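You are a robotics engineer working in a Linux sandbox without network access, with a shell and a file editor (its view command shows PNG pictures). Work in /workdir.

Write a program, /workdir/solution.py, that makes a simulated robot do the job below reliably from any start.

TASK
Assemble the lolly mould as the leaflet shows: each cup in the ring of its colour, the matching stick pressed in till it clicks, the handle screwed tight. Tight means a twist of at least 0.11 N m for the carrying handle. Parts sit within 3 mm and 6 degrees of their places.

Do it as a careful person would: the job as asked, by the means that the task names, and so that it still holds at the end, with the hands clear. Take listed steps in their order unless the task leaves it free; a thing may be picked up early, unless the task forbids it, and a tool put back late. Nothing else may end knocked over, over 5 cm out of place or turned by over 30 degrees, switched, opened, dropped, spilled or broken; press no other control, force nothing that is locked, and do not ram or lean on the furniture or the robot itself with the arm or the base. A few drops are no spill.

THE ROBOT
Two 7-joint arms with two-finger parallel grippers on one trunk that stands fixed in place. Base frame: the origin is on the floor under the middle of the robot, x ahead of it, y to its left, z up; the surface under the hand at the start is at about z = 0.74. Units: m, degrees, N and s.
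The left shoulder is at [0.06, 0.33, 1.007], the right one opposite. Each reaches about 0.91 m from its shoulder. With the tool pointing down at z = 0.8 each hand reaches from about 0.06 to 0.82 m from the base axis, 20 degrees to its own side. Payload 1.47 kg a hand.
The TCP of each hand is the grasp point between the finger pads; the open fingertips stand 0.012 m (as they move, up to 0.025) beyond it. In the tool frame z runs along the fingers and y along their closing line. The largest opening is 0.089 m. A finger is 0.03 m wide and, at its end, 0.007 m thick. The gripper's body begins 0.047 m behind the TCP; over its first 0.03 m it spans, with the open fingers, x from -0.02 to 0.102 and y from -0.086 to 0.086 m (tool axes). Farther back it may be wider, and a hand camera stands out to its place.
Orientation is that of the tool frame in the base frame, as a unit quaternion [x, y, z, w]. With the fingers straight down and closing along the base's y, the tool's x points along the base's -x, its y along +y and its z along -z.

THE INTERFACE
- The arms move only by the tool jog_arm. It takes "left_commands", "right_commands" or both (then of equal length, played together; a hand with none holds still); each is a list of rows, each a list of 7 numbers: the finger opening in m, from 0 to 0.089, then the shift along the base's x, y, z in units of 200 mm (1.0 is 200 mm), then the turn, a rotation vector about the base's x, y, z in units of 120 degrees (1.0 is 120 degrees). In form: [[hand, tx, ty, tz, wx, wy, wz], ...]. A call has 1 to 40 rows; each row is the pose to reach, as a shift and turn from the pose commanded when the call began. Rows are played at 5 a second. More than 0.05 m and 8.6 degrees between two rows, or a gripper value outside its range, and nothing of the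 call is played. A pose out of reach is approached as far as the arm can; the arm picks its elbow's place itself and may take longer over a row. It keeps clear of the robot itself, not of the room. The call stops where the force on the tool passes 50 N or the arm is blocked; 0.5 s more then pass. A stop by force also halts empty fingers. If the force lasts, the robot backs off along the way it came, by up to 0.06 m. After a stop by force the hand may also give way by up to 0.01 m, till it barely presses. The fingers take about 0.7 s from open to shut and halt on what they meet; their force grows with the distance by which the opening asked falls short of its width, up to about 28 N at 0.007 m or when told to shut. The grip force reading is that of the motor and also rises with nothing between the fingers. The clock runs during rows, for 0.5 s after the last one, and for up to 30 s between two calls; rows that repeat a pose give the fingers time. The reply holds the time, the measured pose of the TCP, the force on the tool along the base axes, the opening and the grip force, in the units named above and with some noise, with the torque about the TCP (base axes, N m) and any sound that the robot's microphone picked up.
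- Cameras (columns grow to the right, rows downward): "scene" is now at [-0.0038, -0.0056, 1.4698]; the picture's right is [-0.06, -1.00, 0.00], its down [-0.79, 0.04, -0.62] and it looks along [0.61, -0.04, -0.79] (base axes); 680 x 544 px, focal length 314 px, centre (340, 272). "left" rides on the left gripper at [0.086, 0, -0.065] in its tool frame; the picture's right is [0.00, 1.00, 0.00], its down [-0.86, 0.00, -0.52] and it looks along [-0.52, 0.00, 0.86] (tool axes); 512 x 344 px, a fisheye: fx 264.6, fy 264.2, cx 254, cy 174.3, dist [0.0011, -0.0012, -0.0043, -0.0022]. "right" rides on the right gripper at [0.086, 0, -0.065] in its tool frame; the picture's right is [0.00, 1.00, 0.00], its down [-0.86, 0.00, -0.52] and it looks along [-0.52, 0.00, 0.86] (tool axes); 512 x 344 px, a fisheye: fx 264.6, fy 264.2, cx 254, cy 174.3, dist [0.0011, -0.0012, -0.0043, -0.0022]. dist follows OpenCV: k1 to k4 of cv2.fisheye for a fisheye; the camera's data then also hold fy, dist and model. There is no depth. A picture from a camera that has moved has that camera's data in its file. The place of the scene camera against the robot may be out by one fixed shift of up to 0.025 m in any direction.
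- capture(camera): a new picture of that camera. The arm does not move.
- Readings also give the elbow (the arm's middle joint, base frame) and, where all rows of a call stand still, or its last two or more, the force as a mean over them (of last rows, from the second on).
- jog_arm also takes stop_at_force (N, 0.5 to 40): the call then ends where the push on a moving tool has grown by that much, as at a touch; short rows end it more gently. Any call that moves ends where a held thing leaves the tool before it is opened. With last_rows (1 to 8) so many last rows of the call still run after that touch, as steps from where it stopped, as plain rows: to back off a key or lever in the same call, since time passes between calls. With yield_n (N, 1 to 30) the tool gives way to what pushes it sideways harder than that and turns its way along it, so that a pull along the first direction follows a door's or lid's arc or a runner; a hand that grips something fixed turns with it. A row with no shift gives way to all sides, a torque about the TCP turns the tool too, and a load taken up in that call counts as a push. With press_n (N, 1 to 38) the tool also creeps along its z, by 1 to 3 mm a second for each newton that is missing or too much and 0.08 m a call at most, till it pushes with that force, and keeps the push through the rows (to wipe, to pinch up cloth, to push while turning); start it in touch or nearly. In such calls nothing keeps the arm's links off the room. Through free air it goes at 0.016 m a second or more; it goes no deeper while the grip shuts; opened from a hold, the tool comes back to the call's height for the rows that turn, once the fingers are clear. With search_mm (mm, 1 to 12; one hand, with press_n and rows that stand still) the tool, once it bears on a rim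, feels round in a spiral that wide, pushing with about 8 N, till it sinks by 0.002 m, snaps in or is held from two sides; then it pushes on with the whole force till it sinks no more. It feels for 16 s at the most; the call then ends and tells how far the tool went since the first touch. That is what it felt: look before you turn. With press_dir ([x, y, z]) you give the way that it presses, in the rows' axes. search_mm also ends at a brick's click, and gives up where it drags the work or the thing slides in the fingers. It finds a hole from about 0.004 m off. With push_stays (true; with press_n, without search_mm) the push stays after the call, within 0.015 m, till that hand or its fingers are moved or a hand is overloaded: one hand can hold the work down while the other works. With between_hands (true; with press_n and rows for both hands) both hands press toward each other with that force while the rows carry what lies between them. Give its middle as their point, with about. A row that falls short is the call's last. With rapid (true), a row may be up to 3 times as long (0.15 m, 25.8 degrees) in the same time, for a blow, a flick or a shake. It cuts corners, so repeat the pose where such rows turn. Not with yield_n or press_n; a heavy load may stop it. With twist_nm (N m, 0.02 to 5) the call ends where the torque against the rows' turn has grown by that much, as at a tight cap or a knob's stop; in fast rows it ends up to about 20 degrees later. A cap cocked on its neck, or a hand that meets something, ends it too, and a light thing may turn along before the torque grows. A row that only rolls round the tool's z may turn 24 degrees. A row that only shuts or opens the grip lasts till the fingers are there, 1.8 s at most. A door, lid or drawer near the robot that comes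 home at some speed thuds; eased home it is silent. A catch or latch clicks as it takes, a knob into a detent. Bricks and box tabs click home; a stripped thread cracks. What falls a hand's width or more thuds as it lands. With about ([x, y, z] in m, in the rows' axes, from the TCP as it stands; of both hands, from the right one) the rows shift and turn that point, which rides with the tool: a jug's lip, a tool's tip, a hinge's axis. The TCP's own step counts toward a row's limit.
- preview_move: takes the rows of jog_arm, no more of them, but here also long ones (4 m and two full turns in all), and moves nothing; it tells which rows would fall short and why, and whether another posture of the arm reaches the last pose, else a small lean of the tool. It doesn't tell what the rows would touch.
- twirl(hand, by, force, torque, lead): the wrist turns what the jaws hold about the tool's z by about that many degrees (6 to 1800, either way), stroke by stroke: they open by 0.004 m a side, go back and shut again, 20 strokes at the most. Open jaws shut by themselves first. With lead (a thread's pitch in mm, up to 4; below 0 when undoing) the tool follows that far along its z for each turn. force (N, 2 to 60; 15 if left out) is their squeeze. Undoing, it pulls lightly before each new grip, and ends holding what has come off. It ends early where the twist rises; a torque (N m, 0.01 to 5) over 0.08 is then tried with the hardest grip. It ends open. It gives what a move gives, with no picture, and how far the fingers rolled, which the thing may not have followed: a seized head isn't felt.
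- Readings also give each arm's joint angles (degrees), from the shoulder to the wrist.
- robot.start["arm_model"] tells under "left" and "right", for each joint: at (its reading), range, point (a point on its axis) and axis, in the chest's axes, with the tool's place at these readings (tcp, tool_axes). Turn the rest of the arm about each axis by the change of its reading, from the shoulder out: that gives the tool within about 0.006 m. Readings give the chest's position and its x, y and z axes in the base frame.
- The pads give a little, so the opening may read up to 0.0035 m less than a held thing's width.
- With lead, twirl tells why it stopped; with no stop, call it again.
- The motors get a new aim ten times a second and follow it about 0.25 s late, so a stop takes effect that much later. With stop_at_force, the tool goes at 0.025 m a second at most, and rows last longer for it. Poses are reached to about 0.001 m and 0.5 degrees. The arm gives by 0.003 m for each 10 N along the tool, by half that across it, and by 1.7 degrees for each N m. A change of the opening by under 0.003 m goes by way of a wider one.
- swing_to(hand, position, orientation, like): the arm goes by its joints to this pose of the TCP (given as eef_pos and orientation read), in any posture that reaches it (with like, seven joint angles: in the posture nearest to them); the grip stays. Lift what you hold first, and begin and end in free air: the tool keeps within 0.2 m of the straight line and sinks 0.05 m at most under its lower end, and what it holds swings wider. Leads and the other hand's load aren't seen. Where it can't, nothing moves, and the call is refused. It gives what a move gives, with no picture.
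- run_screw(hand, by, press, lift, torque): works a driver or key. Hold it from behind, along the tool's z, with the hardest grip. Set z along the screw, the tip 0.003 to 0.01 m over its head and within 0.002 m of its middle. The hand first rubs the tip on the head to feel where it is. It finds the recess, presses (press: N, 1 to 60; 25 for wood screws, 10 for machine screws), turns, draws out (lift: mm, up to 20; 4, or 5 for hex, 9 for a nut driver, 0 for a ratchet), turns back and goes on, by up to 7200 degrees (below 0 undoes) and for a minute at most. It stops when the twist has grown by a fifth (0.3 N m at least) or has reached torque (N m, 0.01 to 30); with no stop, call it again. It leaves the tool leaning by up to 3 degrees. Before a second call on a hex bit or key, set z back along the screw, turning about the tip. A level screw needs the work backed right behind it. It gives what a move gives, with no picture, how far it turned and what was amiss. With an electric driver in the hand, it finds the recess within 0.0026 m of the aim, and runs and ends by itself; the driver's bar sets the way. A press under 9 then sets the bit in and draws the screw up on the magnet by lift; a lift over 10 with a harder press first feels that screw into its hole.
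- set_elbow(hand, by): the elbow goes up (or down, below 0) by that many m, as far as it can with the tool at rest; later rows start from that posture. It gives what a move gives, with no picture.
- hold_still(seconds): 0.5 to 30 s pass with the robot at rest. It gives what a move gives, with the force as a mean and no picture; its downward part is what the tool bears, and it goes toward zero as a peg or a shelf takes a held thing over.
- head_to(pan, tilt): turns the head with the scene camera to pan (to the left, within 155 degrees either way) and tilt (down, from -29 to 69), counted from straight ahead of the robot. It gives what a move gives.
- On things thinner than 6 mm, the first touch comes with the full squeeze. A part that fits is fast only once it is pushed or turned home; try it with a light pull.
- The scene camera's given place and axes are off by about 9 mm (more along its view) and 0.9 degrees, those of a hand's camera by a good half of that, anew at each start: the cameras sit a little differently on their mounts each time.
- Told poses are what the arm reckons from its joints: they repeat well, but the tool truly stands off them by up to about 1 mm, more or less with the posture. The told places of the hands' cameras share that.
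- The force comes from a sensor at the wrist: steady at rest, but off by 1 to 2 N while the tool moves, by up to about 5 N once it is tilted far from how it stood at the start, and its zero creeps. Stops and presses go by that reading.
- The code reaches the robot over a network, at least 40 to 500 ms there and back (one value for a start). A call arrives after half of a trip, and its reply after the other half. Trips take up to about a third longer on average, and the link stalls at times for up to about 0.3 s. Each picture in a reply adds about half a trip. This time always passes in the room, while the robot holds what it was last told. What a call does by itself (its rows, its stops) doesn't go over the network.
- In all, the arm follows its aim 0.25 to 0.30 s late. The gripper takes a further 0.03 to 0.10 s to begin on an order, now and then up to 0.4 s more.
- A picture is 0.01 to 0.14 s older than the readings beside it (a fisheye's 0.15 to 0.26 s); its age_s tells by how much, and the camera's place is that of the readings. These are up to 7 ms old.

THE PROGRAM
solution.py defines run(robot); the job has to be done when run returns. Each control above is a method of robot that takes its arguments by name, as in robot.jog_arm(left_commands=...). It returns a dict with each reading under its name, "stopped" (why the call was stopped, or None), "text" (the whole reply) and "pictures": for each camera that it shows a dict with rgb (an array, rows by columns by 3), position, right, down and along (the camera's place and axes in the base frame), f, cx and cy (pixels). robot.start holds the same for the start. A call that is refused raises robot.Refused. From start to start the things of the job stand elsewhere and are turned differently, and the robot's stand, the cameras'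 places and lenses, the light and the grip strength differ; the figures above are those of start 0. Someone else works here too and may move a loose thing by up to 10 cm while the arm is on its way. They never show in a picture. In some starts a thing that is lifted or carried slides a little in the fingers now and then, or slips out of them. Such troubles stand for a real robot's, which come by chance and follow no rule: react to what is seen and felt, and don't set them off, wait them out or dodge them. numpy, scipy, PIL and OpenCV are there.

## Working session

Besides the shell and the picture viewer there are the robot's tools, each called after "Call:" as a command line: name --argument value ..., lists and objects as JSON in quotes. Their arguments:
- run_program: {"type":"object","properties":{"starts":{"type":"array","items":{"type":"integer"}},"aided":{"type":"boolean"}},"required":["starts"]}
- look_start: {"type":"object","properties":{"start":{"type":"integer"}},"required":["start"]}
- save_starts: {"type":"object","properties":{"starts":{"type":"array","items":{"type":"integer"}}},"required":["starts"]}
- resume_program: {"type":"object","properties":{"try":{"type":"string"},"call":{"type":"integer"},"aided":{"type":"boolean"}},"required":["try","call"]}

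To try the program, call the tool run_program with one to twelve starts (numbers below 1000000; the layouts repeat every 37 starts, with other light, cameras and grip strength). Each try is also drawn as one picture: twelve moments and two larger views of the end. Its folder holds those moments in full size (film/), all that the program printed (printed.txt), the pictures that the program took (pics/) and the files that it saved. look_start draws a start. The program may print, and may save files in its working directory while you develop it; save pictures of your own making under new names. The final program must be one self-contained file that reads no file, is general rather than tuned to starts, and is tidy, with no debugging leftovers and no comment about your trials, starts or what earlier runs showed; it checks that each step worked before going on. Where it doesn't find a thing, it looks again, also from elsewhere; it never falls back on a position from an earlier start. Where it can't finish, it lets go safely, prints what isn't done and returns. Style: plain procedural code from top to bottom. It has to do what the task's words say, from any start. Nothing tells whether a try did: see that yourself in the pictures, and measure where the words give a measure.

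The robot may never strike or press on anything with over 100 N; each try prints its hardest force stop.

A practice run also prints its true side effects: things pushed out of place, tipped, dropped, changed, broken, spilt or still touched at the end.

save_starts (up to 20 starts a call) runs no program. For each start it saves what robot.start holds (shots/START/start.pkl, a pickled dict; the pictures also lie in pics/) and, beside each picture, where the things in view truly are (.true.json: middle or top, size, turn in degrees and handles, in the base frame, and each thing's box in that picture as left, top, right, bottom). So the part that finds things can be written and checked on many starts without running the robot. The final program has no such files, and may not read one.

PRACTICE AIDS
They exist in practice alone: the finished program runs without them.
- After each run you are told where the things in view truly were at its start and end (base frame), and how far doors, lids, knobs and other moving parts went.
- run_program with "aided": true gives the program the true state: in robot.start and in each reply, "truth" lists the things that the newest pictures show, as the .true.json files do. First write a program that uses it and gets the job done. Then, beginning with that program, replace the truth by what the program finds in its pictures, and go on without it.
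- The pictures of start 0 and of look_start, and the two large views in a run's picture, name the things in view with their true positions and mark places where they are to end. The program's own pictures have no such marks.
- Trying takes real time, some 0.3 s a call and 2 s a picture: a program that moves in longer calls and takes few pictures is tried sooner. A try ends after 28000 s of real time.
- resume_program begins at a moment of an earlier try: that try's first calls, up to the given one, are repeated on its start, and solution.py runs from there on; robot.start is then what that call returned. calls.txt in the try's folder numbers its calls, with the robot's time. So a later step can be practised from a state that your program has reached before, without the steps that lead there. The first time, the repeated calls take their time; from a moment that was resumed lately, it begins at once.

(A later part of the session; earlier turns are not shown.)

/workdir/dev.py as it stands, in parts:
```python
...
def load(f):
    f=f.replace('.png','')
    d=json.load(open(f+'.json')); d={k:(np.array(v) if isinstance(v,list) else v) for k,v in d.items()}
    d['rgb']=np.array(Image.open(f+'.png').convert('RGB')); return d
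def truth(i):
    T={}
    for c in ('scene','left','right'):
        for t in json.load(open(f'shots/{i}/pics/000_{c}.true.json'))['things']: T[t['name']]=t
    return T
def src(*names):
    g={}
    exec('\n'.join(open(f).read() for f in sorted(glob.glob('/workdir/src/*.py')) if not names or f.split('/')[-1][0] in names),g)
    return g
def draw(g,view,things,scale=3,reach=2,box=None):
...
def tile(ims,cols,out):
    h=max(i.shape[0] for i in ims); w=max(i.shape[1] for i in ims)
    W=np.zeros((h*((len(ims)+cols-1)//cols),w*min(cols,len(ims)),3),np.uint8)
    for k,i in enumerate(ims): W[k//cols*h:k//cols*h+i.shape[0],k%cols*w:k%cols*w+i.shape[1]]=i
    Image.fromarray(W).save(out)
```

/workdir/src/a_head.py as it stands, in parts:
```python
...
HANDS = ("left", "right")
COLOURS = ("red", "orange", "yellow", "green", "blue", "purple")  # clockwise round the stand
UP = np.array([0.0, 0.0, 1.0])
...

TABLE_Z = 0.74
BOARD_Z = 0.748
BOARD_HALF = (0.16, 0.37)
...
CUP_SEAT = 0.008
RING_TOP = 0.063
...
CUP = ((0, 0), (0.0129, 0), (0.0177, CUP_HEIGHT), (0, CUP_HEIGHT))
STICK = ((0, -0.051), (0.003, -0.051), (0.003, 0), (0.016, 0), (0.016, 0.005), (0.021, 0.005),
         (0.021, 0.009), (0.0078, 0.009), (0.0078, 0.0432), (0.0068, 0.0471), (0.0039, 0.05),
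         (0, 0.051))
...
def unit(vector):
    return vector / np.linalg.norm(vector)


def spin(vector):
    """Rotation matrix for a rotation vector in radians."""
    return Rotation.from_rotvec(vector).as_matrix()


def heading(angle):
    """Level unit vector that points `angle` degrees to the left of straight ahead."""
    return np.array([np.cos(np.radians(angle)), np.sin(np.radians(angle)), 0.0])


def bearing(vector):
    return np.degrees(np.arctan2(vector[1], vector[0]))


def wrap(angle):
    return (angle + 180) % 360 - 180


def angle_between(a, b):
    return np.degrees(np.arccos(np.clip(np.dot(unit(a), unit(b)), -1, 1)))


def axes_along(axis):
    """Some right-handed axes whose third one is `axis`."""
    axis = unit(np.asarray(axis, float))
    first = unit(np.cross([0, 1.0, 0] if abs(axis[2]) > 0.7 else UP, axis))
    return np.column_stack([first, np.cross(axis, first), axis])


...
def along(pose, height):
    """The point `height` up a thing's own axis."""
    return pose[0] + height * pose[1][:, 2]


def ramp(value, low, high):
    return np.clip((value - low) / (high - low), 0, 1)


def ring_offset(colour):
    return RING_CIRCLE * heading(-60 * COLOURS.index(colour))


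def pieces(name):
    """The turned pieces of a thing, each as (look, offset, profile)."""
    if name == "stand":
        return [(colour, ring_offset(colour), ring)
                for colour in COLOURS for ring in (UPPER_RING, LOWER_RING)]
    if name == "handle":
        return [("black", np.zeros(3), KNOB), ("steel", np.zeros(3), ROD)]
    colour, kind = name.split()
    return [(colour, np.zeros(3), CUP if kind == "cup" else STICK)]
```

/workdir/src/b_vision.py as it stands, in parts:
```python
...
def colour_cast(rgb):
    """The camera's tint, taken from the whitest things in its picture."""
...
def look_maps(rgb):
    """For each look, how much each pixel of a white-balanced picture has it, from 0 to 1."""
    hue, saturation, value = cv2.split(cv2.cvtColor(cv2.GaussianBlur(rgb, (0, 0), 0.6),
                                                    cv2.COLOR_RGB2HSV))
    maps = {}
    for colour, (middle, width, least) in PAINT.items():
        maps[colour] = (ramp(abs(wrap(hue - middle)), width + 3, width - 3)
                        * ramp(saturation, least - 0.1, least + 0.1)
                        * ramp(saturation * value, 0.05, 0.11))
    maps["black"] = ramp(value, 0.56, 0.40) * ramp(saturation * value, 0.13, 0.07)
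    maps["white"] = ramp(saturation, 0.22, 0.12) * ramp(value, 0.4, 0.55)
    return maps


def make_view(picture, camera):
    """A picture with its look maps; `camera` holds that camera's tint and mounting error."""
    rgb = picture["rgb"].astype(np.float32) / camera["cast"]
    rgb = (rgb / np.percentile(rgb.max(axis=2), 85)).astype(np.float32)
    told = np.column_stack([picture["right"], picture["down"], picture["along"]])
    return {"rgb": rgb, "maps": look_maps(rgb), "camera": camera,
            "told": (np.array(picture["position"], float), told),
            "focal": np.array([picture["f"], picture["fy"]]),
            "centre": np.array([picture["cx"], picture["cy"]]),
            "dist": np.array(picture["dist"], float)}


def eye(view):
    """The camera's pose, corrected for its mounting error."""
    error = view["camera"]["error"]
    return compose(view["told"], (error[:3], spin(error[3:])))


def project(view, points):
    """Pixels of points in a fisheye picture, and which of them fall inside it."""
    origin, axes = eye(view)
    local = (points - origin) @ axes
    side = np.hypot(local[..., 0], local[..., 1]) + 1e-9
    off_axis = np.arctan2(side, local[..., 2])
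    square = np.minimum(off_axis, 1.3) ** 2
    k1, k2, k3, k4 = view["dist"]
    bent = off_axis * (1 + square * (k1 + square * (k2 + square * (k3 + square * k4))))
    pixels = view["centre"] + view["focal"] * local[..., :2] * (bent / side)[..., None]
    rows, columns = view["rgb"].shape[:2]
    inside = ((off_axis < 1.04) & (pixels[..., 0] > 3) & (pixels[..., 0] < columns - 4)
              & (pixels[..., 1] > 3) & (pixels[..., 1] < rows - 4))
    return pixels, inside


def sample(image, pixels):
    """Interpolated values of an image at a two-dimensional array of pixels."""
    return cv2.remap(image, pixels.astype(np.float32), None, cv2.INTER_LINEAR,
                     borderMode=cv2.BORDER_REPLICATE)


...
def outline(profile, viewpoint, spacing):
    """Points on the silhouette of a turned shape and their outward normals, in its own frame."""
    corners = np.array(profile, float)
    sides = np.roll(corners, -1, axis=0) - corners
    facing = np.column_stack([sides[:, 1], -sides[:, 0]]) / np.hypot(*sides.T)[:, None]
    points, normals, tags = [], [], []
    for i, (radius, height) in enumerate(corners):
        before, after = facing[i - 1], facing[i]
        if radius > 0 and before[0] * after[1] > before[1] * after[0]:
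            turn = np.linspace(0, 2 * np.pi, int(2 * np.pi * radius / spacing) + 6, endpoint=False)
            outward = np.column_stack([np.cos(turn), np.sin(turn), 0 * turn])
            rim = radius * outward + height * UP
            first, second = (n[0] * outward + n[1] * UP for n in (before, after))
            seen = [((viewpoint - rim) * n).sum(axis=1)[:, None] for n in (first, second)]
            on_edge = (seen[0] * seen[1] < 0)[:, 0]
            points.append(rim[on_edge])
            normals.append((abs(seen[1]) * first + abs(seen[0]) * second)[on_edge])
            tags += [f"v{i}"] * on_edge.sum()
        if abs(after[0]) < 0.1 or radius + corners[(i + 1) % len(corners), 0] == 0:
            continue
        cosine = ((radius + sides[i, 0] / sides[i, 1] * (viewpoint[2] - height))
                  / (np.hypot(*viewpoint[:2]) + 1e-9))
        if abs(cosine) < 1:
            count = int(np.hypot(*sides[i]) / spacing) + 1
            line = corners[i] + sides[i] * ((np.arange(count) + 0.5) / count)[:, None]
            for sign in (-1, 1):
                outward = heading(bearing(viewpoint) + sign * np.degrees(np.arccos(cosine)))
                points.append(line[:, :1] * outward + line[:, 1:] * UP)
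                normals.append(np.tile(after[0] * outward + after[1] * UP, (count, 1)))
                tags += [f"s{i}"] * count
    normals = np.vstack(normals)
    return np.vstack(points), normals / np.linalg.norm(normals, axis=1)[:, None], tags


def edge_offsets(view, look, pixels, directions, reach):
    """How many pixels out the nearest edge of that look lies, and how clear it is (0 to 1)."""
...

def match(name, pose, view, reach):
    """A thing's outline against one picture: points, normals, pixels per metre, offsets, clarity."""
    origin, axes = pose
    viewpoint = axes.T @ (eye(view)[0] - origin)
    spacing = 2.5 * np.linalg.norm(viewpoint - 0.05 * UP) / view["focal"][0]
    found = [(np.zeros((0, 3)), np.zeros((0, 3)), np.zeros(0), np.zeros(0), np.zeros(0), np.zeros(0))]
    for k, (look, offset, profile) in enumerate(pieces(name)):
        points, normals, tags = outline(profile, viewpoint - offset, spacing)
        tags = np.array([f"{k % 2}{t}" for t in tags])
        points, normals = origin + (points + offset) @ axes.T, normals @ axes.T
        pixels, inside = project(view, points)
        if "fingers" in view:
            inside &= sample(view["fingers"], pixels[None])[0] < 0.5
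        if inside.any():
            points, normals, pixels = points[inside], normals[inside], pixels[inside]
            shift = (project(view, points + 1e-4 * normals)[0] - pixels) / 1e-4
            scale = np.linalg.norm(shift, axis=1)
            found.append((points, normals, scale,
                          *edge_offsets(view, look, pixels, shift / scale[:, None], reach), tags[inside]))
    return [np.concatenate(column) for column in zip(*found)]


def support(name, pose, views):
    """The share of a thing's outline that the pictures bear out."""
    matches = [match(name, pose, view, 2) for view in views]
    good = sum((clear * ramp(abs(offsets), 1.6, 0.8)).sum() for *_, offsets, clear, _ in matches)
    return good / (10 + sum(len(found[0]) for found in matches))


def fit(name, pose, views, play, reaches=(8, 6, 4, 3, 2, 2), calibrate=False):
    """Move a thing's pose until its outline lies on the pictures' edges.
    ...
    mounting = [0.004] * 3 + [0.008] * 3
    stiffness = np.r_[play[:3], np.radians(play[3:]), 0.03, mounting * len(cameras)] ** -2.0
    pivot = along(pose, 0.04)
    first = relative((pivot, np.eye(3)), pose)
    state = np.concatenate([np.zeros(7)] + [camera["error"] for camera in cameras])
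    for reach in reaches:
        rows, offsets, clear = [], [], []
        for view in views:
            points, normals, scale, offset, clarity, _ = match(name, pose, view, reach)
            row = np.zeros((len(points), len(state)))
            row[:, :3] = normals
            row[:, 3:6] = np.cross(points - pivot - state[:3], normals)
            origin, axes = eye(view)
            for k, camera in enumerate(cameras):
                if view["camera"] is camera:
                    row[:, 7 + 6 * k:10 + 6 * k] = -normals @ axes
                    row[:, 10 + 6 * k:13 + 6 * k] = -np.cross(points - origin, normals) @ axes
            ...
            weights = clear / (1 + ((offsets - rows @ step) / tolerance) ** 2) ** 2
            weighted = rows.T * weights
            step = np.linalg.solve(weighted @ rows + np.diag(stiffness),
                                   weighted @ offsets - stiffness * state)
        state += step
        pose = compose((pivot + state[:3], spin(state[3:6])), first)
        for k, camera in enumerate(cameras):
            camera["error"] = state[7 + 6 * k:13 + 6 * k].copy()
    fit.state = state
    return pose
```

View /workdir/v/a.png

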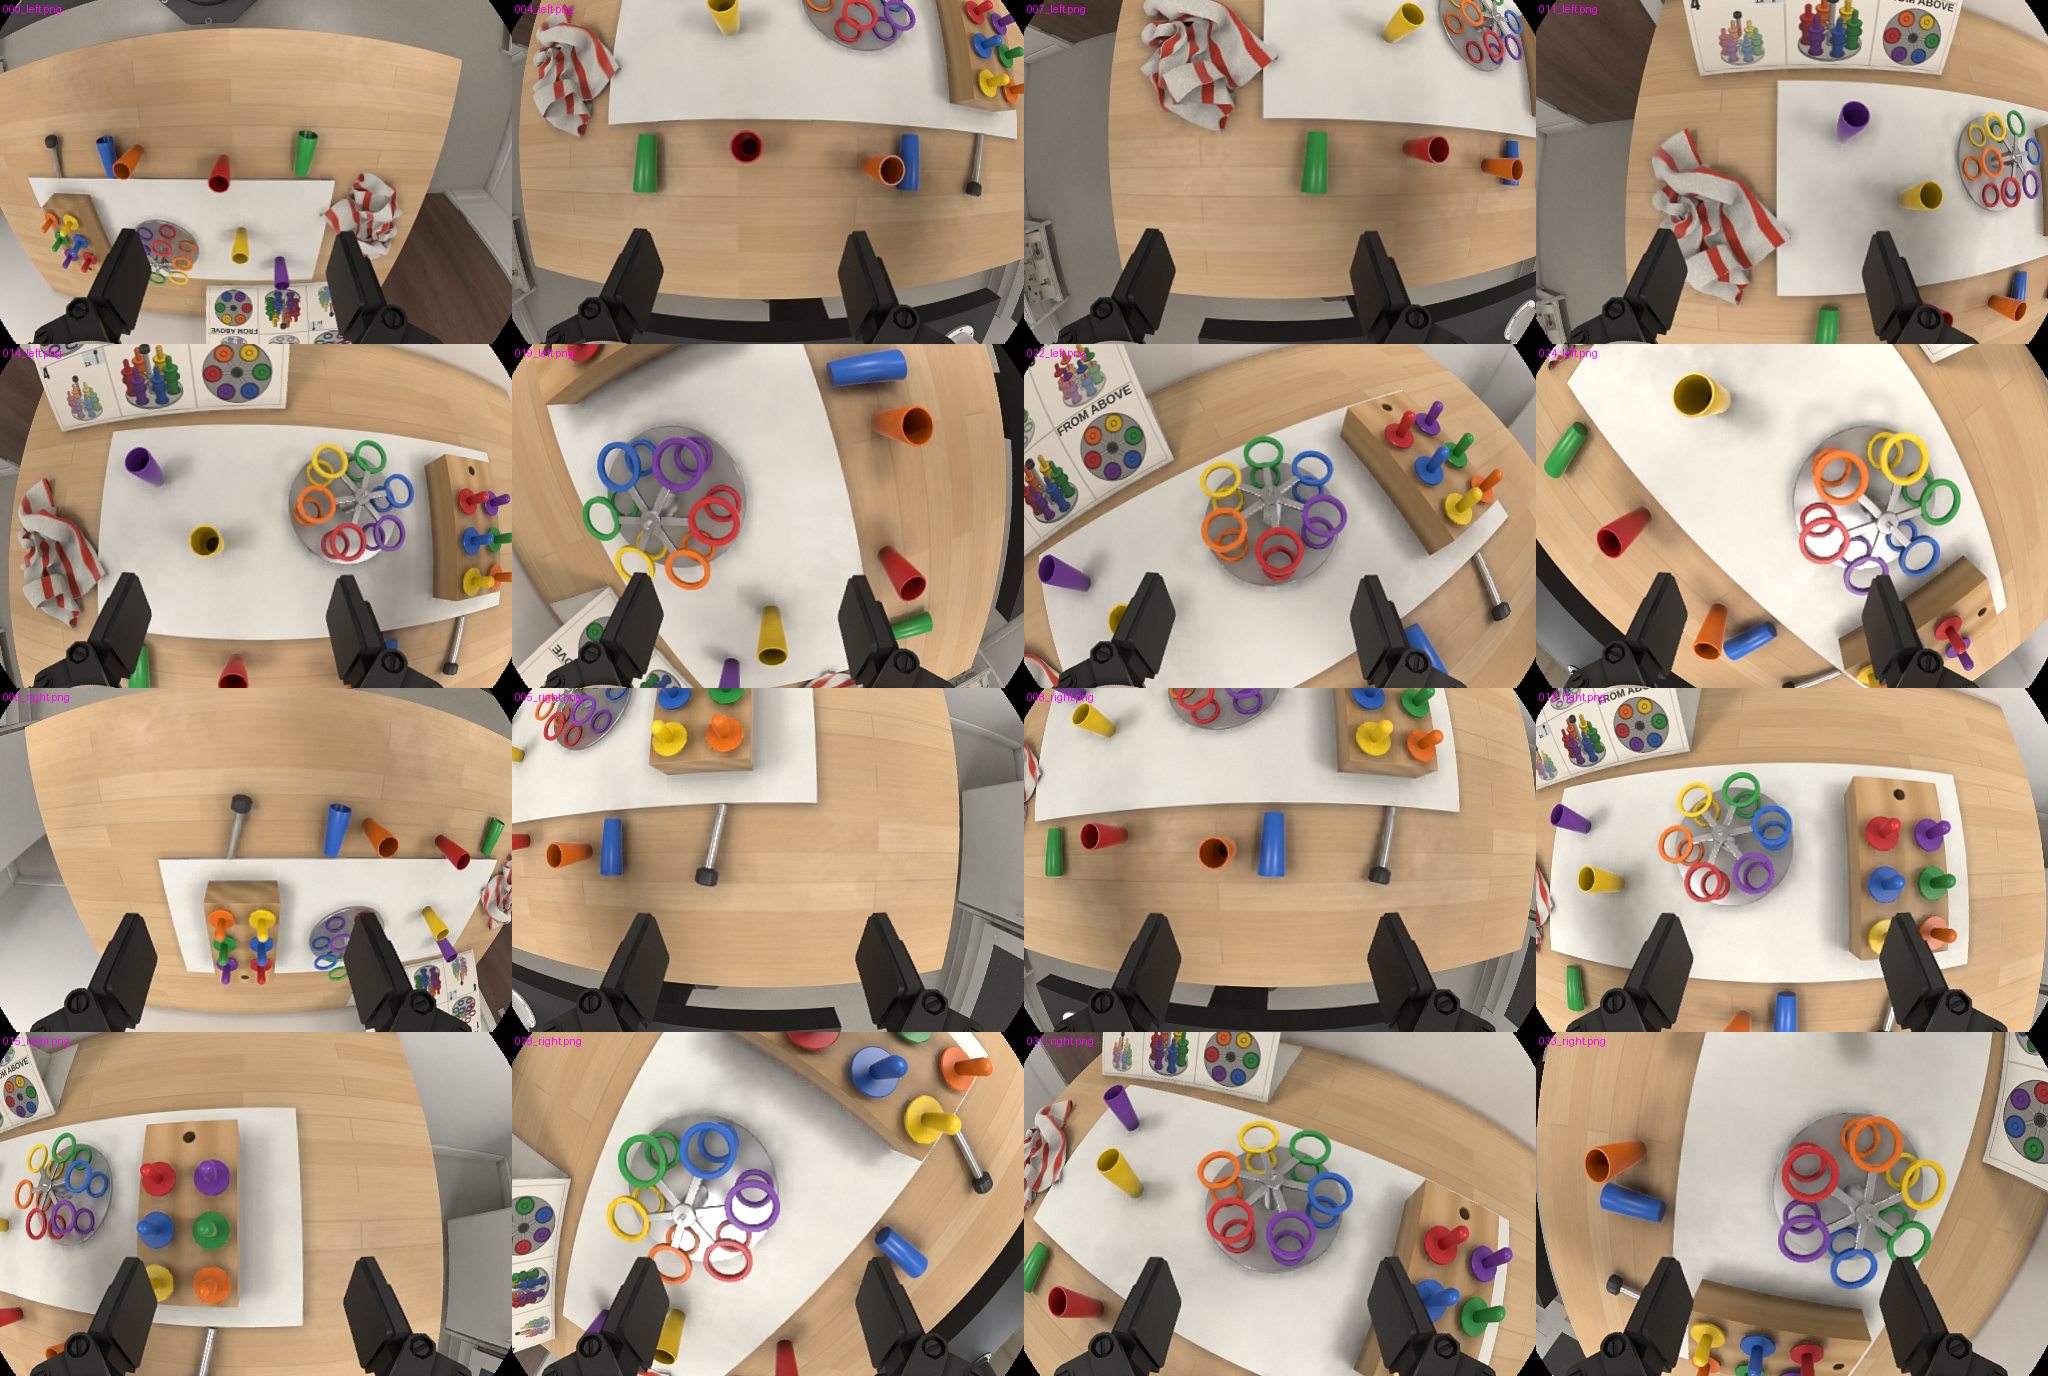

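```bash
cd /workdir; python - <<'E'
s=open('src/b_vision.py').read()
# remove dev tags
s=s.replace('points, normals, tags = [], [], []','points, normals = [], []').replace('''            tags += [f"v{i}"] * on_edge.sum()\n''','').replace('''                tags += [f"s{i}"] * count\n''','')
s=s.replace("np.linalg.norm(normals, axis=1)[:, None], tags","np.linalg.norm(normals, axis=1)[:, None]")
s=s.replace("np.zeros(0), np.zeros(0), np.zeros(0), np.zeros(0))]","np.zeros(0), np.zeros(0), np.zeros(0))]")
s=s.replace('''    for k, (look, offset, profile) in enumerate(pieces(name)):
        points, normals, tags = outline(profile, viewpoint - offset, spacing)
        tags = np.array([f"{k % 2}{t}" for t in tags])
''','''    for look, offset, profile in pieces(name):
        points, normals = outline(profile, viewpoint - offset, spacing)
''')
s=s.replace('''        pixels, inside = project(view, points)
        if "fingers" in view:
            inside &= sample(view["fingers"], pixels[None])[0] < 0.5
''','''        pixels, inside = project(view, points)
''')
s=s.replace("reach), tags[inside]))","reach)))").replace("for *_, offsets, clear, _ in matches","for *_, offsets, clear in matches").replace("offset, clarity, _ = match","offset, clarity = match").replace("    fit.state = state\n","")
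s=s.replace('''    rows, columns = view["rgb"].shape[:2]
    inside = ((off_axis < 1.04) & (pixels[..., 0] > 3) & (pixels[..., 0] < columns - 4)
              & (pixels[..., 1] > 3) & (pixels[..., 1] < rows - 4))
    return pixels, inside
''','''    rows, columns = view["open"].shape
    seen = view["open"][np.clip(pixels[..., 1], 0, rows - 1).astype(int),
                        np.clip(pixels[..., 0], 0, columns - 1).astype(int)]
    return pixels, (seen > 0) & (off_axis < 1.04)


def mask_off(view, points):
    """Leave the part of a picture that these points cover out of account."""
    hull = cv2.convexHull(project(view, points)[0].round().astype(np.int32))
    cv2.fillConvexPoly(view["open"], hull, 0)
    cv2.polylines(view["open"], [hull], True, 0, 5)
''').replace('"""Pixels of points in a fisheye picture, and which of them fall inside it."""','"""Pixels of points in a fisheye picture, and which of them are in open view."""')
s=s.replace('''    return {"rgb": rgb, "maps": look_maps(rgb), "camera": camera,
''','''    return {"rgb": rgb, "maps": look_maps(rgb), "camera": camera,
            "open": np.pad(np.ones(np.subtract(rgb.shape[:2], 8), np.uint8), 4),
''')
open('src/b_vision.py','w').write(s)
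s=open('src/a_head.py').read()
a=s.index('STICK = '); b=s.index('ROD = ')
s=s[:a]+'''STICK = ((0, 0.005), (0.0208, 0.005), (0.0208, 0.009), (0.0077, 0.009), (0.0077, 0.0438),
         (0.0068, 0.0474), (0.0039, 0.0502), (0, 0.051))
'''+s[b:]
s=s.replace('''

def pieces(name):''','''

def kind_of(name):
    return name.split()[-1]


def pieces(name):''')
s+='''

def box_points(low, high, spacing):
    """A lattice that fills a box, as an array with one dimension for each of x, y and z."""
    ticks = [np.linspace(a, b, round((b - a) / spacing) + 1) for a, b in zip(low, high)]
    return np.stack(np.meshgrid(*ticks, indexing="ij"), axis=-1)


def tip_reach(gap):
    """How far the fingertips stand beyond the TCP; they swing forward as they shut."""
    return np.sqrt(0.055 ** 2 - (gap / 2 - 0.009) ** 2) - 0.03


def finger_boxes(gap):
    """Boxes round both fingers and their links, in the tool's frame."""
    inner, tip = gap / 2, tip_reach(gap)
    boxes = [((-0.015, inner, tip - 0.014), (0.015, inner + 0.008, tip)),
             ((-0.015, inner, tip - 0.038), (0.015, inner + 0.013, tip - 0.014)),
             ((-0.019, inner, tip - 0.054), (0.019, inner + 0.024, tip - 0.038)),
             ((-0.019, inner - 0.012, tip - 0.085), (0.019, inner + 0.041, tip - 0.054))]
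    return boxes + [((a[0], -b[1], a[2]), (b[0], -a[1], b[2])) for a, b in boxes]


'''
open('src/a_head.py','w').write(s.replace('\n\n\n\n','\n\n\n'))
E
cat > src/c_find.py <<'E'
# ---------------------------------------------------------------- finding things

def carve(views, low, high):
    """A lattice over a box and, for each look, the share of views that show it at each point."""
    lattice = box_points(low, high, VOXEL).astype(np.float32)
    points = lattice.reshape(len(lattice), -1, 3)
    looks = (*COLOURS, "black")
    shares = {look: np.zeros(points.shape[:2], np.float32) for look in looks}
    count = np.zeros(points.shape[:2], np.float32)
    for view in views:
        pixels, seen = project(view, points)
        count += seen
        for look in looks:
            shares[look] += seen * sample(view["maps"][look], pixels)
    return lattice, {look: (share / np.maximum(count + 0.3, 2.3)).reshape(lattice.shape[:3])
                     for look, share in shares.items()}


def find_board(views):
    """The pose of the white board: the rectangle of its size that holds the most white."""
    points = box_points((0.15, -0.75, BOARD_Z), (1.1, 0.75, BOARD_Z), VOXEL)[:, :, 0]
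    white, count = np.zeros((2, *points.shape[:2]), np.float32)
    for view in views:
        pixels, seen = project(view, points)
        white += seen * (sample(view["maps"]["white"], pixels) - sample(view["maps"]["wood"], pixels))
        count += seen
    offsets = box_points((-0.24, -0.44, 0), (0.24, 0.44, 0), VOXEL)[:, :, 0]
    best = (-np.inf, None)
    for turn in np.arange(-12, 12.1, 0.75):
        axes = spin(np.radians(turn) * UP)
        inset = (BOARD_HALF - abs(offsets @ axes)[..., :2]).min(axis=2)
        border = np.sign(inset) * (abs(inset) < 0.025)
        score = cv2.filter2D(white / (count + 0.3), -1, border, borderType=cv2.BORDER_CONSTANT)
        if score.max() > best[0]:
            best = (score.max(), (points.reshape(-1, 3)[score.argmax()], axes))
    return best[1]


def find_stand(volume):
    """A rough pose of the stand: where six rings of the right colours lie round a circle."""
    lattice, shares = volume
    radius = np.linalg.norm(box_points((-0.032, -0.032, 0), (0.032, 0.032, 0), VOXEL)[:, :, 0], axis=2)
    band = abs(radius - 0.02) < 0.005
    ring = band / band.sum() - 0.7 * ~band / (~band).sum()
    levels = [abs(lattice[0, 0, :, 2] - BOARD_Z - z) < 0.006 for z in (CUP_SEAT, RING_TOP - 0.004)]
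    heat = {colour: np.sqrt(sum(cv2.filter2D(shares[colour][:, :, level].max(axis=2), -1, ring).clip(0)
                                for level in levels)) for colour in COLOURS}
    best = (-np.inf, None)
    for turn in range(0, 360, 5):
        axes = spin(np.radians(turn) * UP)
        score = sum(ndimage.shift(heat[colour], -(axes @ ring_offset(colour))[:2] / VOXEL, order=1)
                    for colour in COLOURS)
        if score.max() > best[0]:
            place = lattice[:, :, 0].reshape(-1, 3)[score.argmax()]
            best = (score.max(), (np.r_[place[:2], BOARD_Z], axes))
    return best[1]


def peaks(volume, look, count):
    """The middles of the biggest lumps of a look."""
    lattice, shares = volume
    lumps = ndimage.gaussian_filter(shares[look] ** 3, 0.008 / VOXEL)
    tops = np.argwhere((lumps == ndimage.maximum_filter(lumps, 9)) & (lumps > 0.05))
    tops = tops[np.argsort(-lumps[tuple(tops.T)])[:count]]
    return lattice[tuple(tops.T)].astype(float)


def mould(profile):
    """Points in and just round a turned shape, with weights that reward filling it and no more."""
    corners = np.array(profile, np.float32)
    low, high = corners[:, 1].min() - 0.012, corners[:, 1].max() + 0.012
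    points = box_points((-0.03, -0.03, low), (0.03, 0.03, high), 0.006).reshape(-1, 3)
    whole = np.vstack([corners[1:-1], corners[-2:0:-1] * (-1, 1)]).astype(np.float32)
    depth = np.array([cv2.pointPolygonTest(whole * 1000, (1000 * np.hypot(x, y), 1000 * z), True)
                      for x, y, z in points])
    inside, around = depth > 0, (depth < -3) & (depth > -8)
    weights = inside / inside.sum() - 0.7 * around / around.sum()
    return points[inside | around], weights[inside | around]


def lump_poses(name, volume, peak):
    """The two poses, one each way round, in which a part best fills the lump at a peak."""
    lattice, shares = volume
    look, _, profile = pieces(name)[0]
    points, weights = mould(profile)
    middle = np.average(points[:, 2], weights=weights.clip(0)) * UP
    places = peak + box_points([-0.012] * 3, [0.012] * 3, 0.006).reshape(-1, 3)
    tilts = (90,) if kind_of(name) == "cup" else (70, 110)
    directions = [UP, -UP] + [np.cos(np.radians(tilt)) * UP + np.sin(np.radians(tilt)) * heading(turn)
                              for tilt in (*tilts, 45) for turn in range(0, 360, 15)]
    rated = []
    for axes in map(axes_along, directions):
        cells = ((places[:, None] + (points - middle) @ axes.T - lattice[0, 0, 0]) / VOXEL).round()
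        cells = cells.astype(int).clip(0, np.array(lattice.shape[:3]) - 1)
        scores = shares[look][cells[..., 0], cells[..., 1], cells[..., 2]] ** 2 @ weights
        rated.append((scores.max(), (places[scores.argmax()] - axes @ middle, axes)))
    rated.sort(key=lambda entry: -entry[0])
    first = rated[0][1]
    return [first, next(pose for _, pose in rated if pose[1][:, 2] @ first[1][:, 2] < 0)]


def handle_poses(views, knob):
    """The poses in which the handle's rod best meets edges, given the middle of its knob."""
    directions = [UP]
    if knob[2] < BOARD_Z + 0.06 or knob[2] < BOARD_Z + 0.085:
        directions += [-UP] + [heading(turn) + 0.09 * UP for turn in range(0, 360, 6)]
    poses = [(knob - 0.098 * unit(direction), axes_along(direction)) for direction in directions]
    return sorted(poses, key=lambda pose: -support("handle", pose, views, slack=3))[:3]


def find_part(name, views, volume):
    """The best-supported pose of a cup, a stick or the handle, and its support."""
    best = (None, 0)
    for peak in peaks(volume, pieces(name)[0][0], 6):
        near = [view for view in views if project(view, peak)[1]]
        near = sorted(near, key=lambda view: np.linalg.norm(eye(view)[0] - peak))[:5]
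        if len(near) < 2:
            continue
        for pose in handle_poses(near, peak) if name == "handle" else lump_poses(name, volume, peak):
            pose = fit(name, pose, near, (0.01, 0.01, 0.01, 10, 10, 10))
            best = max(best, (pose, support(name, pose, near)), key=lambda entry: entry[1])
        if best[1] > SURE:
            break
    return best


E
python - <<'E'
s=open('/workdir/src/a_head.py').read()
s=s.replace("TABLE_Z = 0.74\n","VOXEL = 0.004\nSURE = 0.65\n\nTABLE_Z = 0.74\n")
open('/workdir/src/a_head.py','w').write(s)
s=open('/workdir/src/b_vision.py').read()
s=s.replace('''    return maps
''','''    maps["wood"] = ramp(saturation, 0.12, 0.22) * ramp(abs(hue - 32), 16, 10)
    return maps
''')
s=s.replace('''def support(name, pose, views):
    """The share of a thing's outline that the pictures bear out."""
    matches = [match(name, pose, view, 2) for view in views]
    good = sum((clear * ramp(abs(offsets), 1.6, 0.8)).sum() for *_, offsets, clear in matches)''','''def support(name, pose, views, slack=1):
    """The share of a thing's outline that the pictures bear out, to about `slack` pixels."""
    matches = [match(name, pose, view, 2 * slack) for view in views]
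    good = sum((clear * ramp(abs(offsets) / slack, 1.6, 0.8)).sum() for *_, offsets, clear in matches)''')
open('/workdir/src/b_vision.py','w').write(s)
E
cat > f1.py <<'E'
from dev import *
import time,sys
globals().update(G:=src('a','b','c')); g=globals()
np.set_printoptions(precision=4,suppress=True,linewidth=170)
TN={'stand':'lolly stand','handle':'carrying handle',**{f'{c} {k}':f'{c} lolly {k}' for c in COLOURS for k in('cup','stick')}}
MID={'stand':.0385,'cup':.04,'stick':0,'handle':.054}
def tool_of(p):
    A=np.column_stack([p['right'],p['down'],p['along']]); B=np.array([[0,1,0],[-.8564,0,-.5163],[-.5163,0,.8564]]).T
    R=A@B.T; return p['position']-R@np.array([.086,0,-.065]),R
def views_of(d,gap=.089):
    fs=[f for f in sorted(glob.glob(d+'/pics/*.png')) if 'scene' not in f]
    cams={h:{'cast':colour_cast(load([f for f in fs if h in f][0])['rgb']),'error':np.zeros(6)} for h in HANDS}
    V=[]
    for f in fs:
        p=load(f); v=make_view(p,cams['left' if 'left' in f else 'right']); t=tool_of(p)
        for lo,hi in finger_boxes(gap): mask_off(v,t[0]+box_points(lo,hi,.005).reshape(-1,3)@t[1].T)
        V.append(v)
    return V,cams
if __name__=='__main__':
  for st in sys.argv[1:]:
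    d=f'runs/009_start{st}'; T=json.load(open(d+'/truth.json')); V,cams=views_of(d); t0=time.time()
    vol=carve(V[2:10],(0.3,-0.56,0.744),(0.98,0.52,0.868)); t1=time.time()
    b=find_board(V[2:10]); s=find_stand(vol); t2=time.time()
    s2=fit('stand',s,V[2:],(.01,.01,.01,4,4,5),reaches=(12,10,8,6,4,3,2,2),calibrate=True)
    tb=T.get('white backdrop board'); ts=T['lolly stand']
    print(f'== {st} board err',tb and ((b[0]-tb['centre'])[:2]*1000).round(),tb and round(bearing(b[1][:,0])-tb['yaw']-90,1),'stand rough',((s[0]-s2[0])*1000).round(),round(wrap(bearing(s[1][:,0])-ts['yaw']-180)),'fit',((along(s2,.0385)-ts['centre'])*1000).round(1),round(wrap(bearing(s2[1][:,0])-ts['yaw']-180),1),round(angle_between(s2[1][:,2],UP),1),round(support('stand',s2,V[10:]),2),[(c['error']*1000).round() for c in cams.values()])
    vol=carve(V[2:],(0.3,-0.56,0.744),(0.98,0.52,0.868)); t3=time.time(); o=''; F=[]
    for n in TN:
        if n=='stand': continue
        p,sp=find_part(n,V[2:],vol); t=T[TN[n]]
        if p is None: o+=f' {n}:NONE'; continue
        e=np.linalg.norm(along(p,MID[kind_of(n)])-t['centre'])*1000; tl=angle_between(p[1][:,2],UP); F.append((n,p))
        o+=f" {n[0]}{kind_of(n)[0]}:{sp:.2f}/{e:.1f}"+(f"/T{tl:.0f}" if tl>2 else '')+('!!!' if e>3.5 or abs(tl-t['tilt'])>4 else '')
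    print(o,f't {t1-t0:.1f} {t2-t1:.1f} {t3-t2:.1f} {time.time()-t3:.1f}')
    ims=[draw(g,v,F+[('stand',s2)],2) for v in V[2:10]]
    for im,v in zip(ims,V[2:10]): im[cv2.resize(v['open'],None,fx=2,fy=2,interpolation=0)==0]//=np.array([1,2,1],np.uint8); im[cv2.resize(v['open'],None,fx=2,fy=2,interpolation=0)==0]+=np.array([0,60,0],np.uint8)
    tile(ims[4:],2,f'v/f{st}.png')
E
python f1.py 7 17 18
```

```text
== 7 board err [-2.  4.] 0.8 stand rough [-0. 11. -3.] 0 fit [-1.7 -0.   2.2] 0.2 0.2 0.63 [array([ 7., -1., -9.,  1.,  9., -5.]), array([ 5., -0., -1., -5.,  0.,  1.])]
 hh:0.70/1.2/T85 rc:0.67/5.2/T6!!! rs:0.38/640.7/T104!!! oc:0.75/3.8!!! os:0.31/561.0/T60!!! yc:0.67/2.6/T3 ys:0.32/493.1/T58!!! gc:0.85/1.6/T87 gs:0.53/4.2/T7!!! bc:0.33/459.4/T36!!! bs:0.30/429.8/T35!!! pc:0.77/1.9 ps:0.34/489.8/T37!!! t 1.1 0.5 2.7 7.5
== 17 board err [4. 6.] 0.0 stand rough [-0.  5.  1.] 1 fit [ 0.1 -0.7  0.8] -0.4 4.6 0.71 [array([ 8.,  3., -1., -4.,  2., -4.]), array([ 1., -0., -8., -9.,  5.,  2.])]
 hh:0.72/0.8 rc:0.75/0.7 rs:0.34/636.3/T111!!! oc:0.41/15.8/T2!!! os:0.30/526.3/T46!!! yc:0.66/2.6/T6!!! ys:0.29/530.8/T170!!! gc:0.57/2.7/T4!!! gs:0.38/520.1/T159!!! bc:0.81/1.0 bs:0.39/491.1/T165!!! pc:0.68/1.7 ps:0.34/547.4/T161!!! t 0.9 0.5 2.3 7.3
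== 18 board err [ 6. -6.] 0.8 stand rough [ 9.  0. -1.] 0 fit [-0.9  0.8  0.5] 0.3 0.1 0.72 [array([-3.,  4., -1., -3.,  6., -3.]), array([-3.,  9.,  7., -4.,  3., -2.])]
 hh:0.68/7.7/T75!!! rc:0.70/1.6/T4!!! rs:0.32/638.7/T108!!! oc:0.71/2.1/T2 os:0.36/516.4/T64!!! yc:0.67/2.5 ys:0.33/445.5/T57!!! gc:0.67/2.8/T4 gs:0.40/510.6/T158!!! bc:0.55/2.1/T4 bs:0.37/470.5/T157!!! pc:0.80/1.9/T3 ps:0.30/537.6/T42!!! t 0.9 0.5 2.5 7.1
```

View /workdir/v/f7.png

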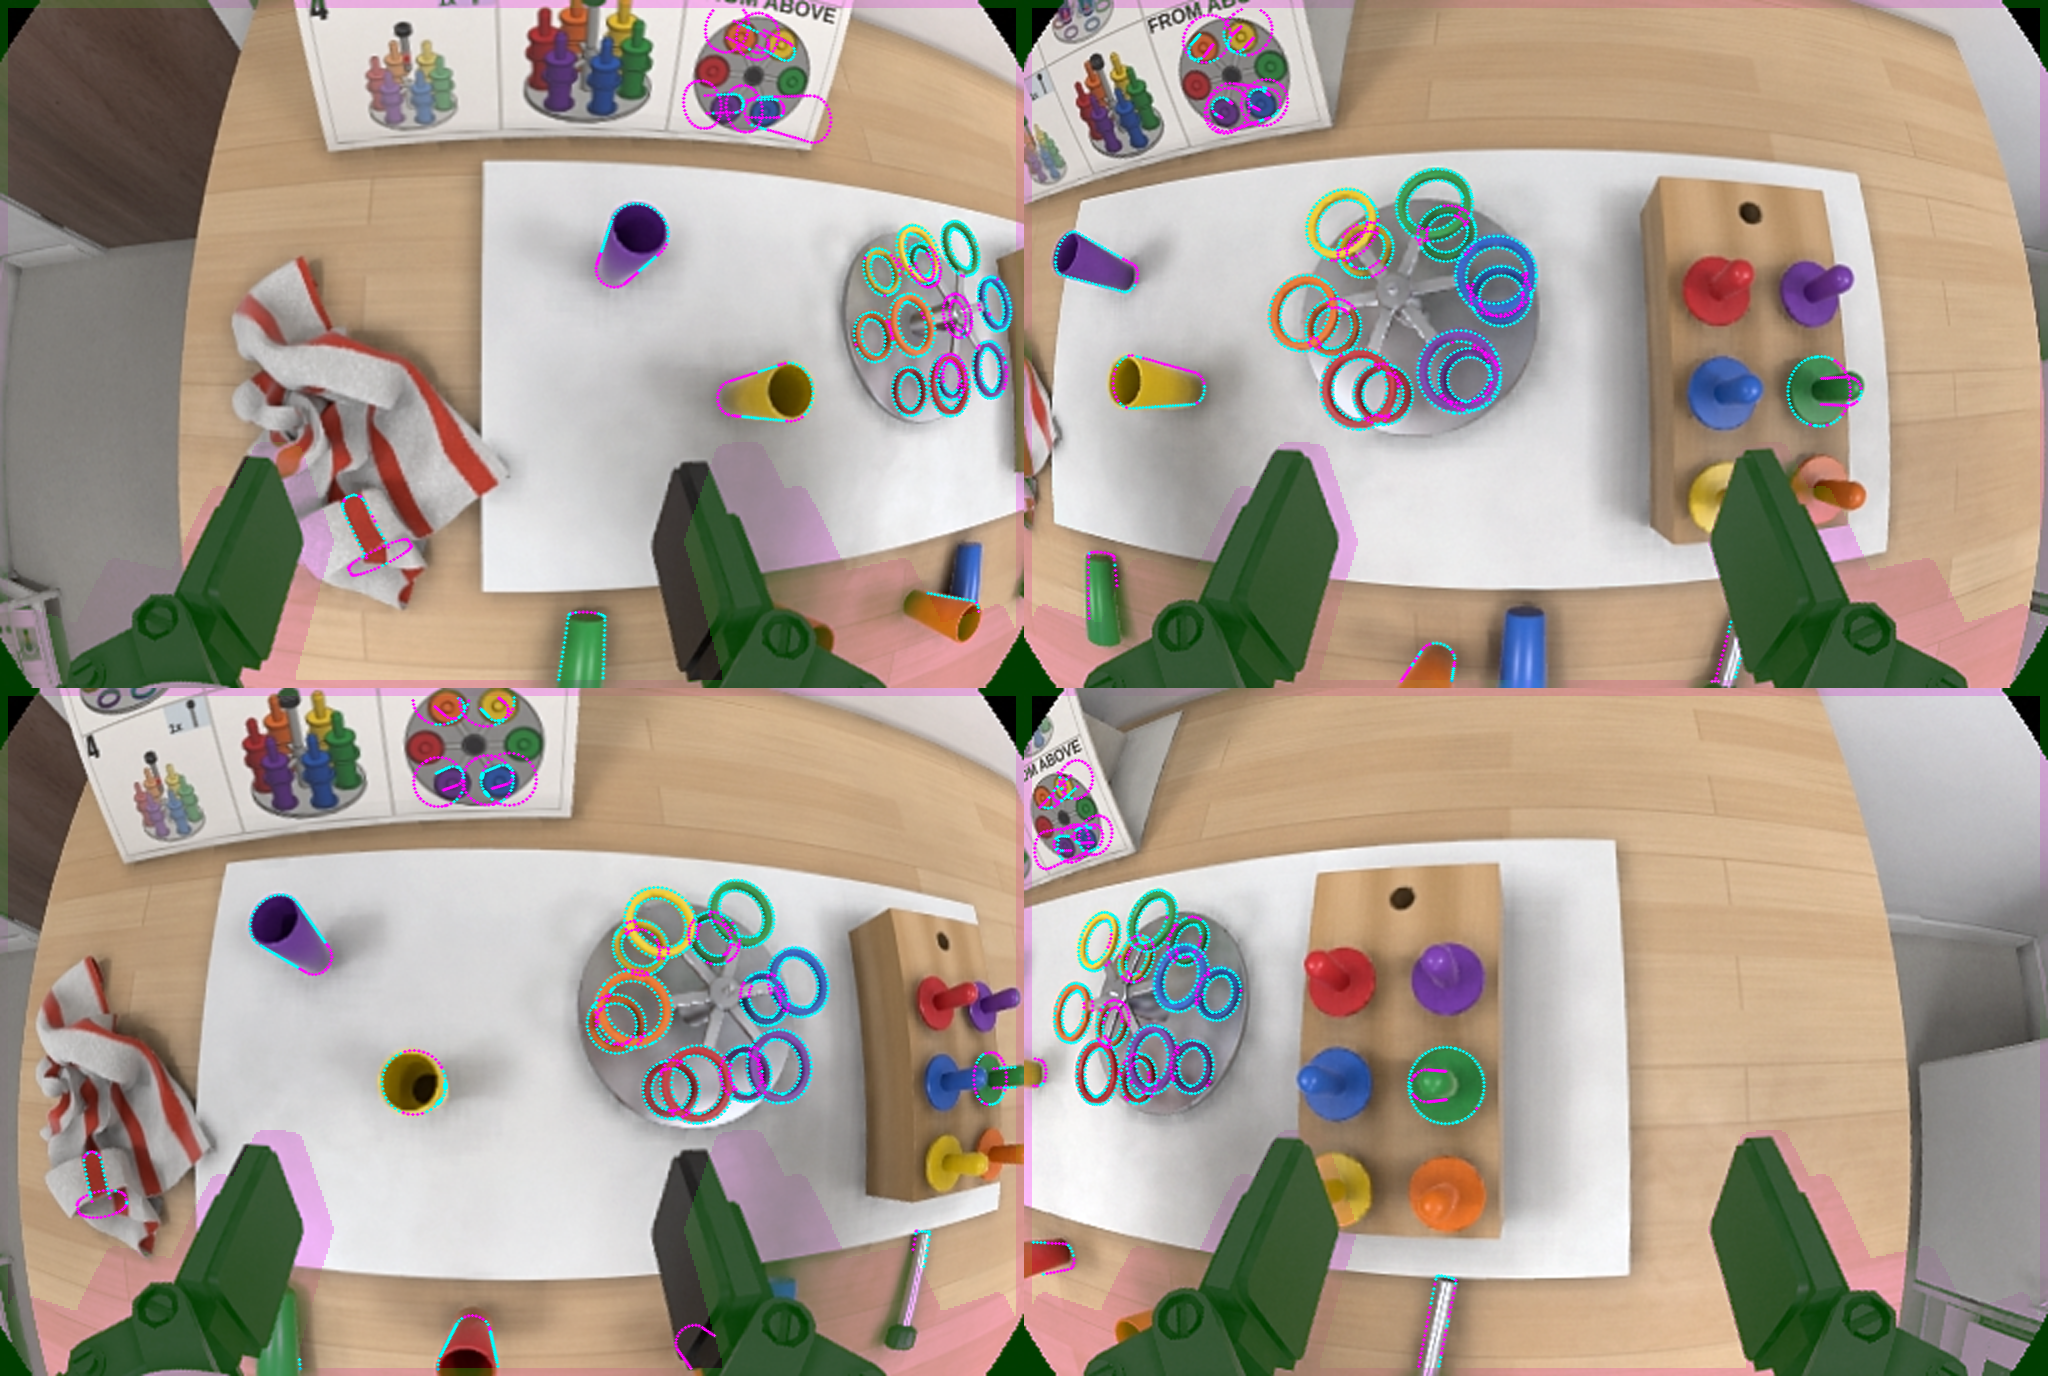

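```bash
cd /workdir; python - <<'E'
s=open('src/a_head.py').read()
a=s.index('STICK = '); b=s.index('ROD = ')
s=s[:a]+'''CAP = ((0, 0.005), (0.0208, 0.005), (0.0208, 0.009), (0, 0.009))
GRIP = ((0, 0.009), (0.0077, 0.009), (0.0077, 0.0438), (0.0068, 0.0474), (0.0039, 0.0502), (0, 0.051))
'''+s[b:]
s=s.replace("return [(colour, np.zeros(3), CUP if kind == \"cup\" else STICK)]","return [(colour, np.zeros(3), profile) for profile in ([CUP] if kind == \"cup\" else [CAP, GRIP])]")
open('src/a_head.py','w').write(s)
s=open('src/b_vision.py').read()
a=s.index('def match('); b=s.index('def support(')
s=s[:a]+'''def silhouettes(name, pose, view):
    """The outline of each piece of a thing in a picture, without what another piece overlaps."""
    origin, axes = pose
    viewpoint = axes.T @ (eye(view)[0] - origin)
    spacing = 2.5 * np.linalg.norm(viewpoint - 0.05 * UP) / view["focal"][0]
    found = []
    for look, offset, profile in pieces(name):
        points, normals = outline(profile, viewpoint - offset, spacing)
        points, normals = origin + (points + offset) @ axes.T, normals @ axes.T
        pixels, seen = project(view, points)
        shift = (project(view, points + 1e-4 * normals)[0] - pixels) / 1e-4
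        found.append((look, points, normals, pixels, shift, seen))
    if len(found) == 2:
        for (*_, pixels, _, seen), other in (found, found[::-1]):
            hull = cv2.convexHull(other[3].astype(np.float32))
            seen &= [cv2.pointPolygonTest(hull, tuple(pixel), True) < -1.5 for pixel in pixels]
    return [(look, *(column[seen] for column in columns)) for look, *columns, seen in found if seen.any()]


def match(name, pose, view, reach):
    """A thing's outline against one picture: points, normals, pixels per metre, offsets, clarity."""
    found = [(np.zeros((0, 3)), np.zeros((0, 3)), np.zeros(0), np.zeros(0), np.zeros(0))]
    for look, points, normals, pixels, shift in silhouettes(name, pose, view):
        scale = np.linalg.norm(shift, axis=1)
        found.append((points, normals, scale,
                      *edge_offsets(view, look, pixels, shift / scale[:, None], reach)))
    return [np.concatenate(column) for column in zip(*found)]


'''+s[b:]
open('src/b_vision.py','w').write(s)
s=open('src/c_find.py').read()
a=s.index('def mould('); b=s.index('def handle_poses(')
s=s[:a]+'''def mould(name):
    """Points in and just round a part, with weights that reward filling it and no more."""
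    points = box_points((-0.03, -0.03, -0.011), (0.03, 0.03, 0.091), 0.006).reshape(-1, 3)
    depth = np.full(len(points), -np.inf)
    for _, _, profile in pieces(name):
        half = 1000 * np.array(profile[1:-1], np.float32)
        whole = np.vstack([half, half[::-1] * np.float32([-1, 1])])
        depth = np.maximum(depth, [cv2.pointPolygonTest(whole, (np.hypot(x, y), z), True)
                                   for x, y, z in 1000 * points])
    inside, around = depth > 0, (depth < -3) & (depth > -8)
    weights = inside / inside.sum() - 0.7 * around / around.sum()
    return points[inside | around], weights[inside | around]


def lump_poses(name, volume, peak):
    """The poses in which a part best fills the lump at a peak: upright, and either way round."""
    lattice, shares = volume
    points, weights = mould(name)
    middle = np.average(points[:, 2], weights=weights.clip(0)) * UP
    places = peak + box_points((-0.012, -0.012, -0.018), (0.012, 0.012, 0.018), 0.006).reshape(-1, 3)
    slopes = (0, 1) if kind_of(name) == "cup" else (-0.36, 0.36, 1)
    directions = [UP, -UP] + [heading(turn) + slope * UP for slope in slopes for turn in range(0, 360, 15)]
    rated = []
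    for axes in map(axes_along, directions):
        cells = ((places[:, None] + (points - middle) @ axes.T - lattice[0, 0, 0]) / VOXEL).round()
        cells = cells.astype(int).clip(0, np.array(lattice.shape[:3]) - 1)
        scores = shares[name.split()[0]][cells[..., 0], cells[..., 1], cells[..., 2]] ** 2 @ weights
        rated.append((scores.max(), (places[scores.argmax()] - axes @ middle, axes)))
    others = [pose for _, pose in sorted(rated[1:], key=lambda entry: -entry[0])]
    turned = next(pose for pose in others if pose[1][:, 2] @ others[0][1][:, 2] < 0)
    return [rated[0][1], others[0], turned]


'''+s[b:]
s=s.replace("knob[2] < BOARD_Z + 0.06 or knob[2] < BOARD_Z + 0.085","knob[2] < BOARD_Z + 0.08")
open('src/c_find.py','w').write(s)
s=open('f1.py').read()
s=s.replace("""        for lo,hi in finger_boxes(gap): mask_off(v,t[0]+box_points(lo,hi,.005).reshape(-1,3)@t[1].T)
        V.append(v)
    return V,cams""","""        v['tool']=t; V.append(v); remask(v,gap)
    return V,cams
def remask(v,gap=.089):
    t=v['tool']; v['open']=np.pad(np.ones((336,504),np.uint8),4)
    for lo,hi in finger_boxes(gap): mask_off(v,t[0]+box_points(lo,hi,.005).reshape(-1,3)@t[1].T)""")
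s=s.replace("    vol=carve(V[2:],","    [remask(v) for v in V]\n    vol=carve(V[2:],")
s=s.replace("o+=f\" {n[0]}","if '-v' in os.environ.get('V','') and e>5: print(n,t['centre'],peaks(vol,pieces(n)[0][0],8).round(3).tolist())\n        o+=f\" {n[0]}").replace("import time,sys","import time,sys,os")
open('f1.py','w').write(s)
E
V=-v python f1.py 7 17 18
```

```text
== 7 board err [-2.  4.] 0.8 stand rough [-0. 11. -3.] 0 fit [-1.7 -0.   2.2] 0.2 0.2 0.63 [array([ 7., -1., -9.,  1.,  9., -5.]), array([ 5., -0., -1., -5.,  0.,  1.])]
 hh:0.76/1.2/T85 rc:0.63/2.5 rs:0.77/2.0 oc:0.75/4.0!!! os:0.80/2.1 yc:0.67/2.6/T3 ys:0.78/2.8 gc:0.92/1.6/T86 gs:0.83/1.8 bc:0.44/2.4/T76!!! bs:0.77/2.7 pc:0.77/1.9 ps:0.80/2.3 t 1.1 0.5 2.8 7.6
== 17 board err [4. 6.] 0.0 stand rough [-0.  5.  1.] 1 fit [ 0.1 -0.7  0.8] -0.4 4.6 0.71 [array([ 8.,  3., -1., -4.,  2., -4.]), array([ 1., -0., -8., -9.,  5.,  2.])]
 hh:0.79/0.9 rc:0.74/0.7 rs:0.83/1.5 oc:0.63/1.7 os:0.80/1.6 yc:0.61/2.4/T6!!! ys:0.85/2.3 gc:0.60/2.6/T4!!! gs:0.83/1.1 bc:0.81/1.0 bs:0.87/2.2 pc:0.70/1.7 ps:0.84/1.3 t 1.1 0.5 2.5 7.4
== 18 board err [ 6. -6.] 0.8 stand rough [ 9.  0. -1.] 0 fit [-0.9  0.8  0.5] 0.3 0.1 0.72 [array([-3.,  4., -1., -3.,  6., -3.]), array([-3.,  9.,  7., -4.,  3., -2.])]
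handle [0.901, -0.3, 0.751] [[0.3, 0.088, 0.844], [0.936, -0.276, 0.756], [0.3, -0.004, 0.868], [0.3, -0.048, 0.868], [0.3, 0.244, 0.868], [0.3, 0.216, 0.868], [0.3, -0.204, 0.868], [0.3, 0.232, 0.836]]
 hh:0.71/6.1/T84!!! rc:0.70/1.6/T4!!! rs:0.89/1.3 oc:0.70/1.9/T2 os:0.80/1.5 yc:0.67/2.5 ys:0.85/2.0 gc:0.77/3.0/T3 gs:0.87/1.0 bc:0.55/2.8/T4 bs:0.86/1.8 pc:0.80/1.9/T3 ps:0.83/1.0/T2 t 1.1 0.5 2.6 6.5
```

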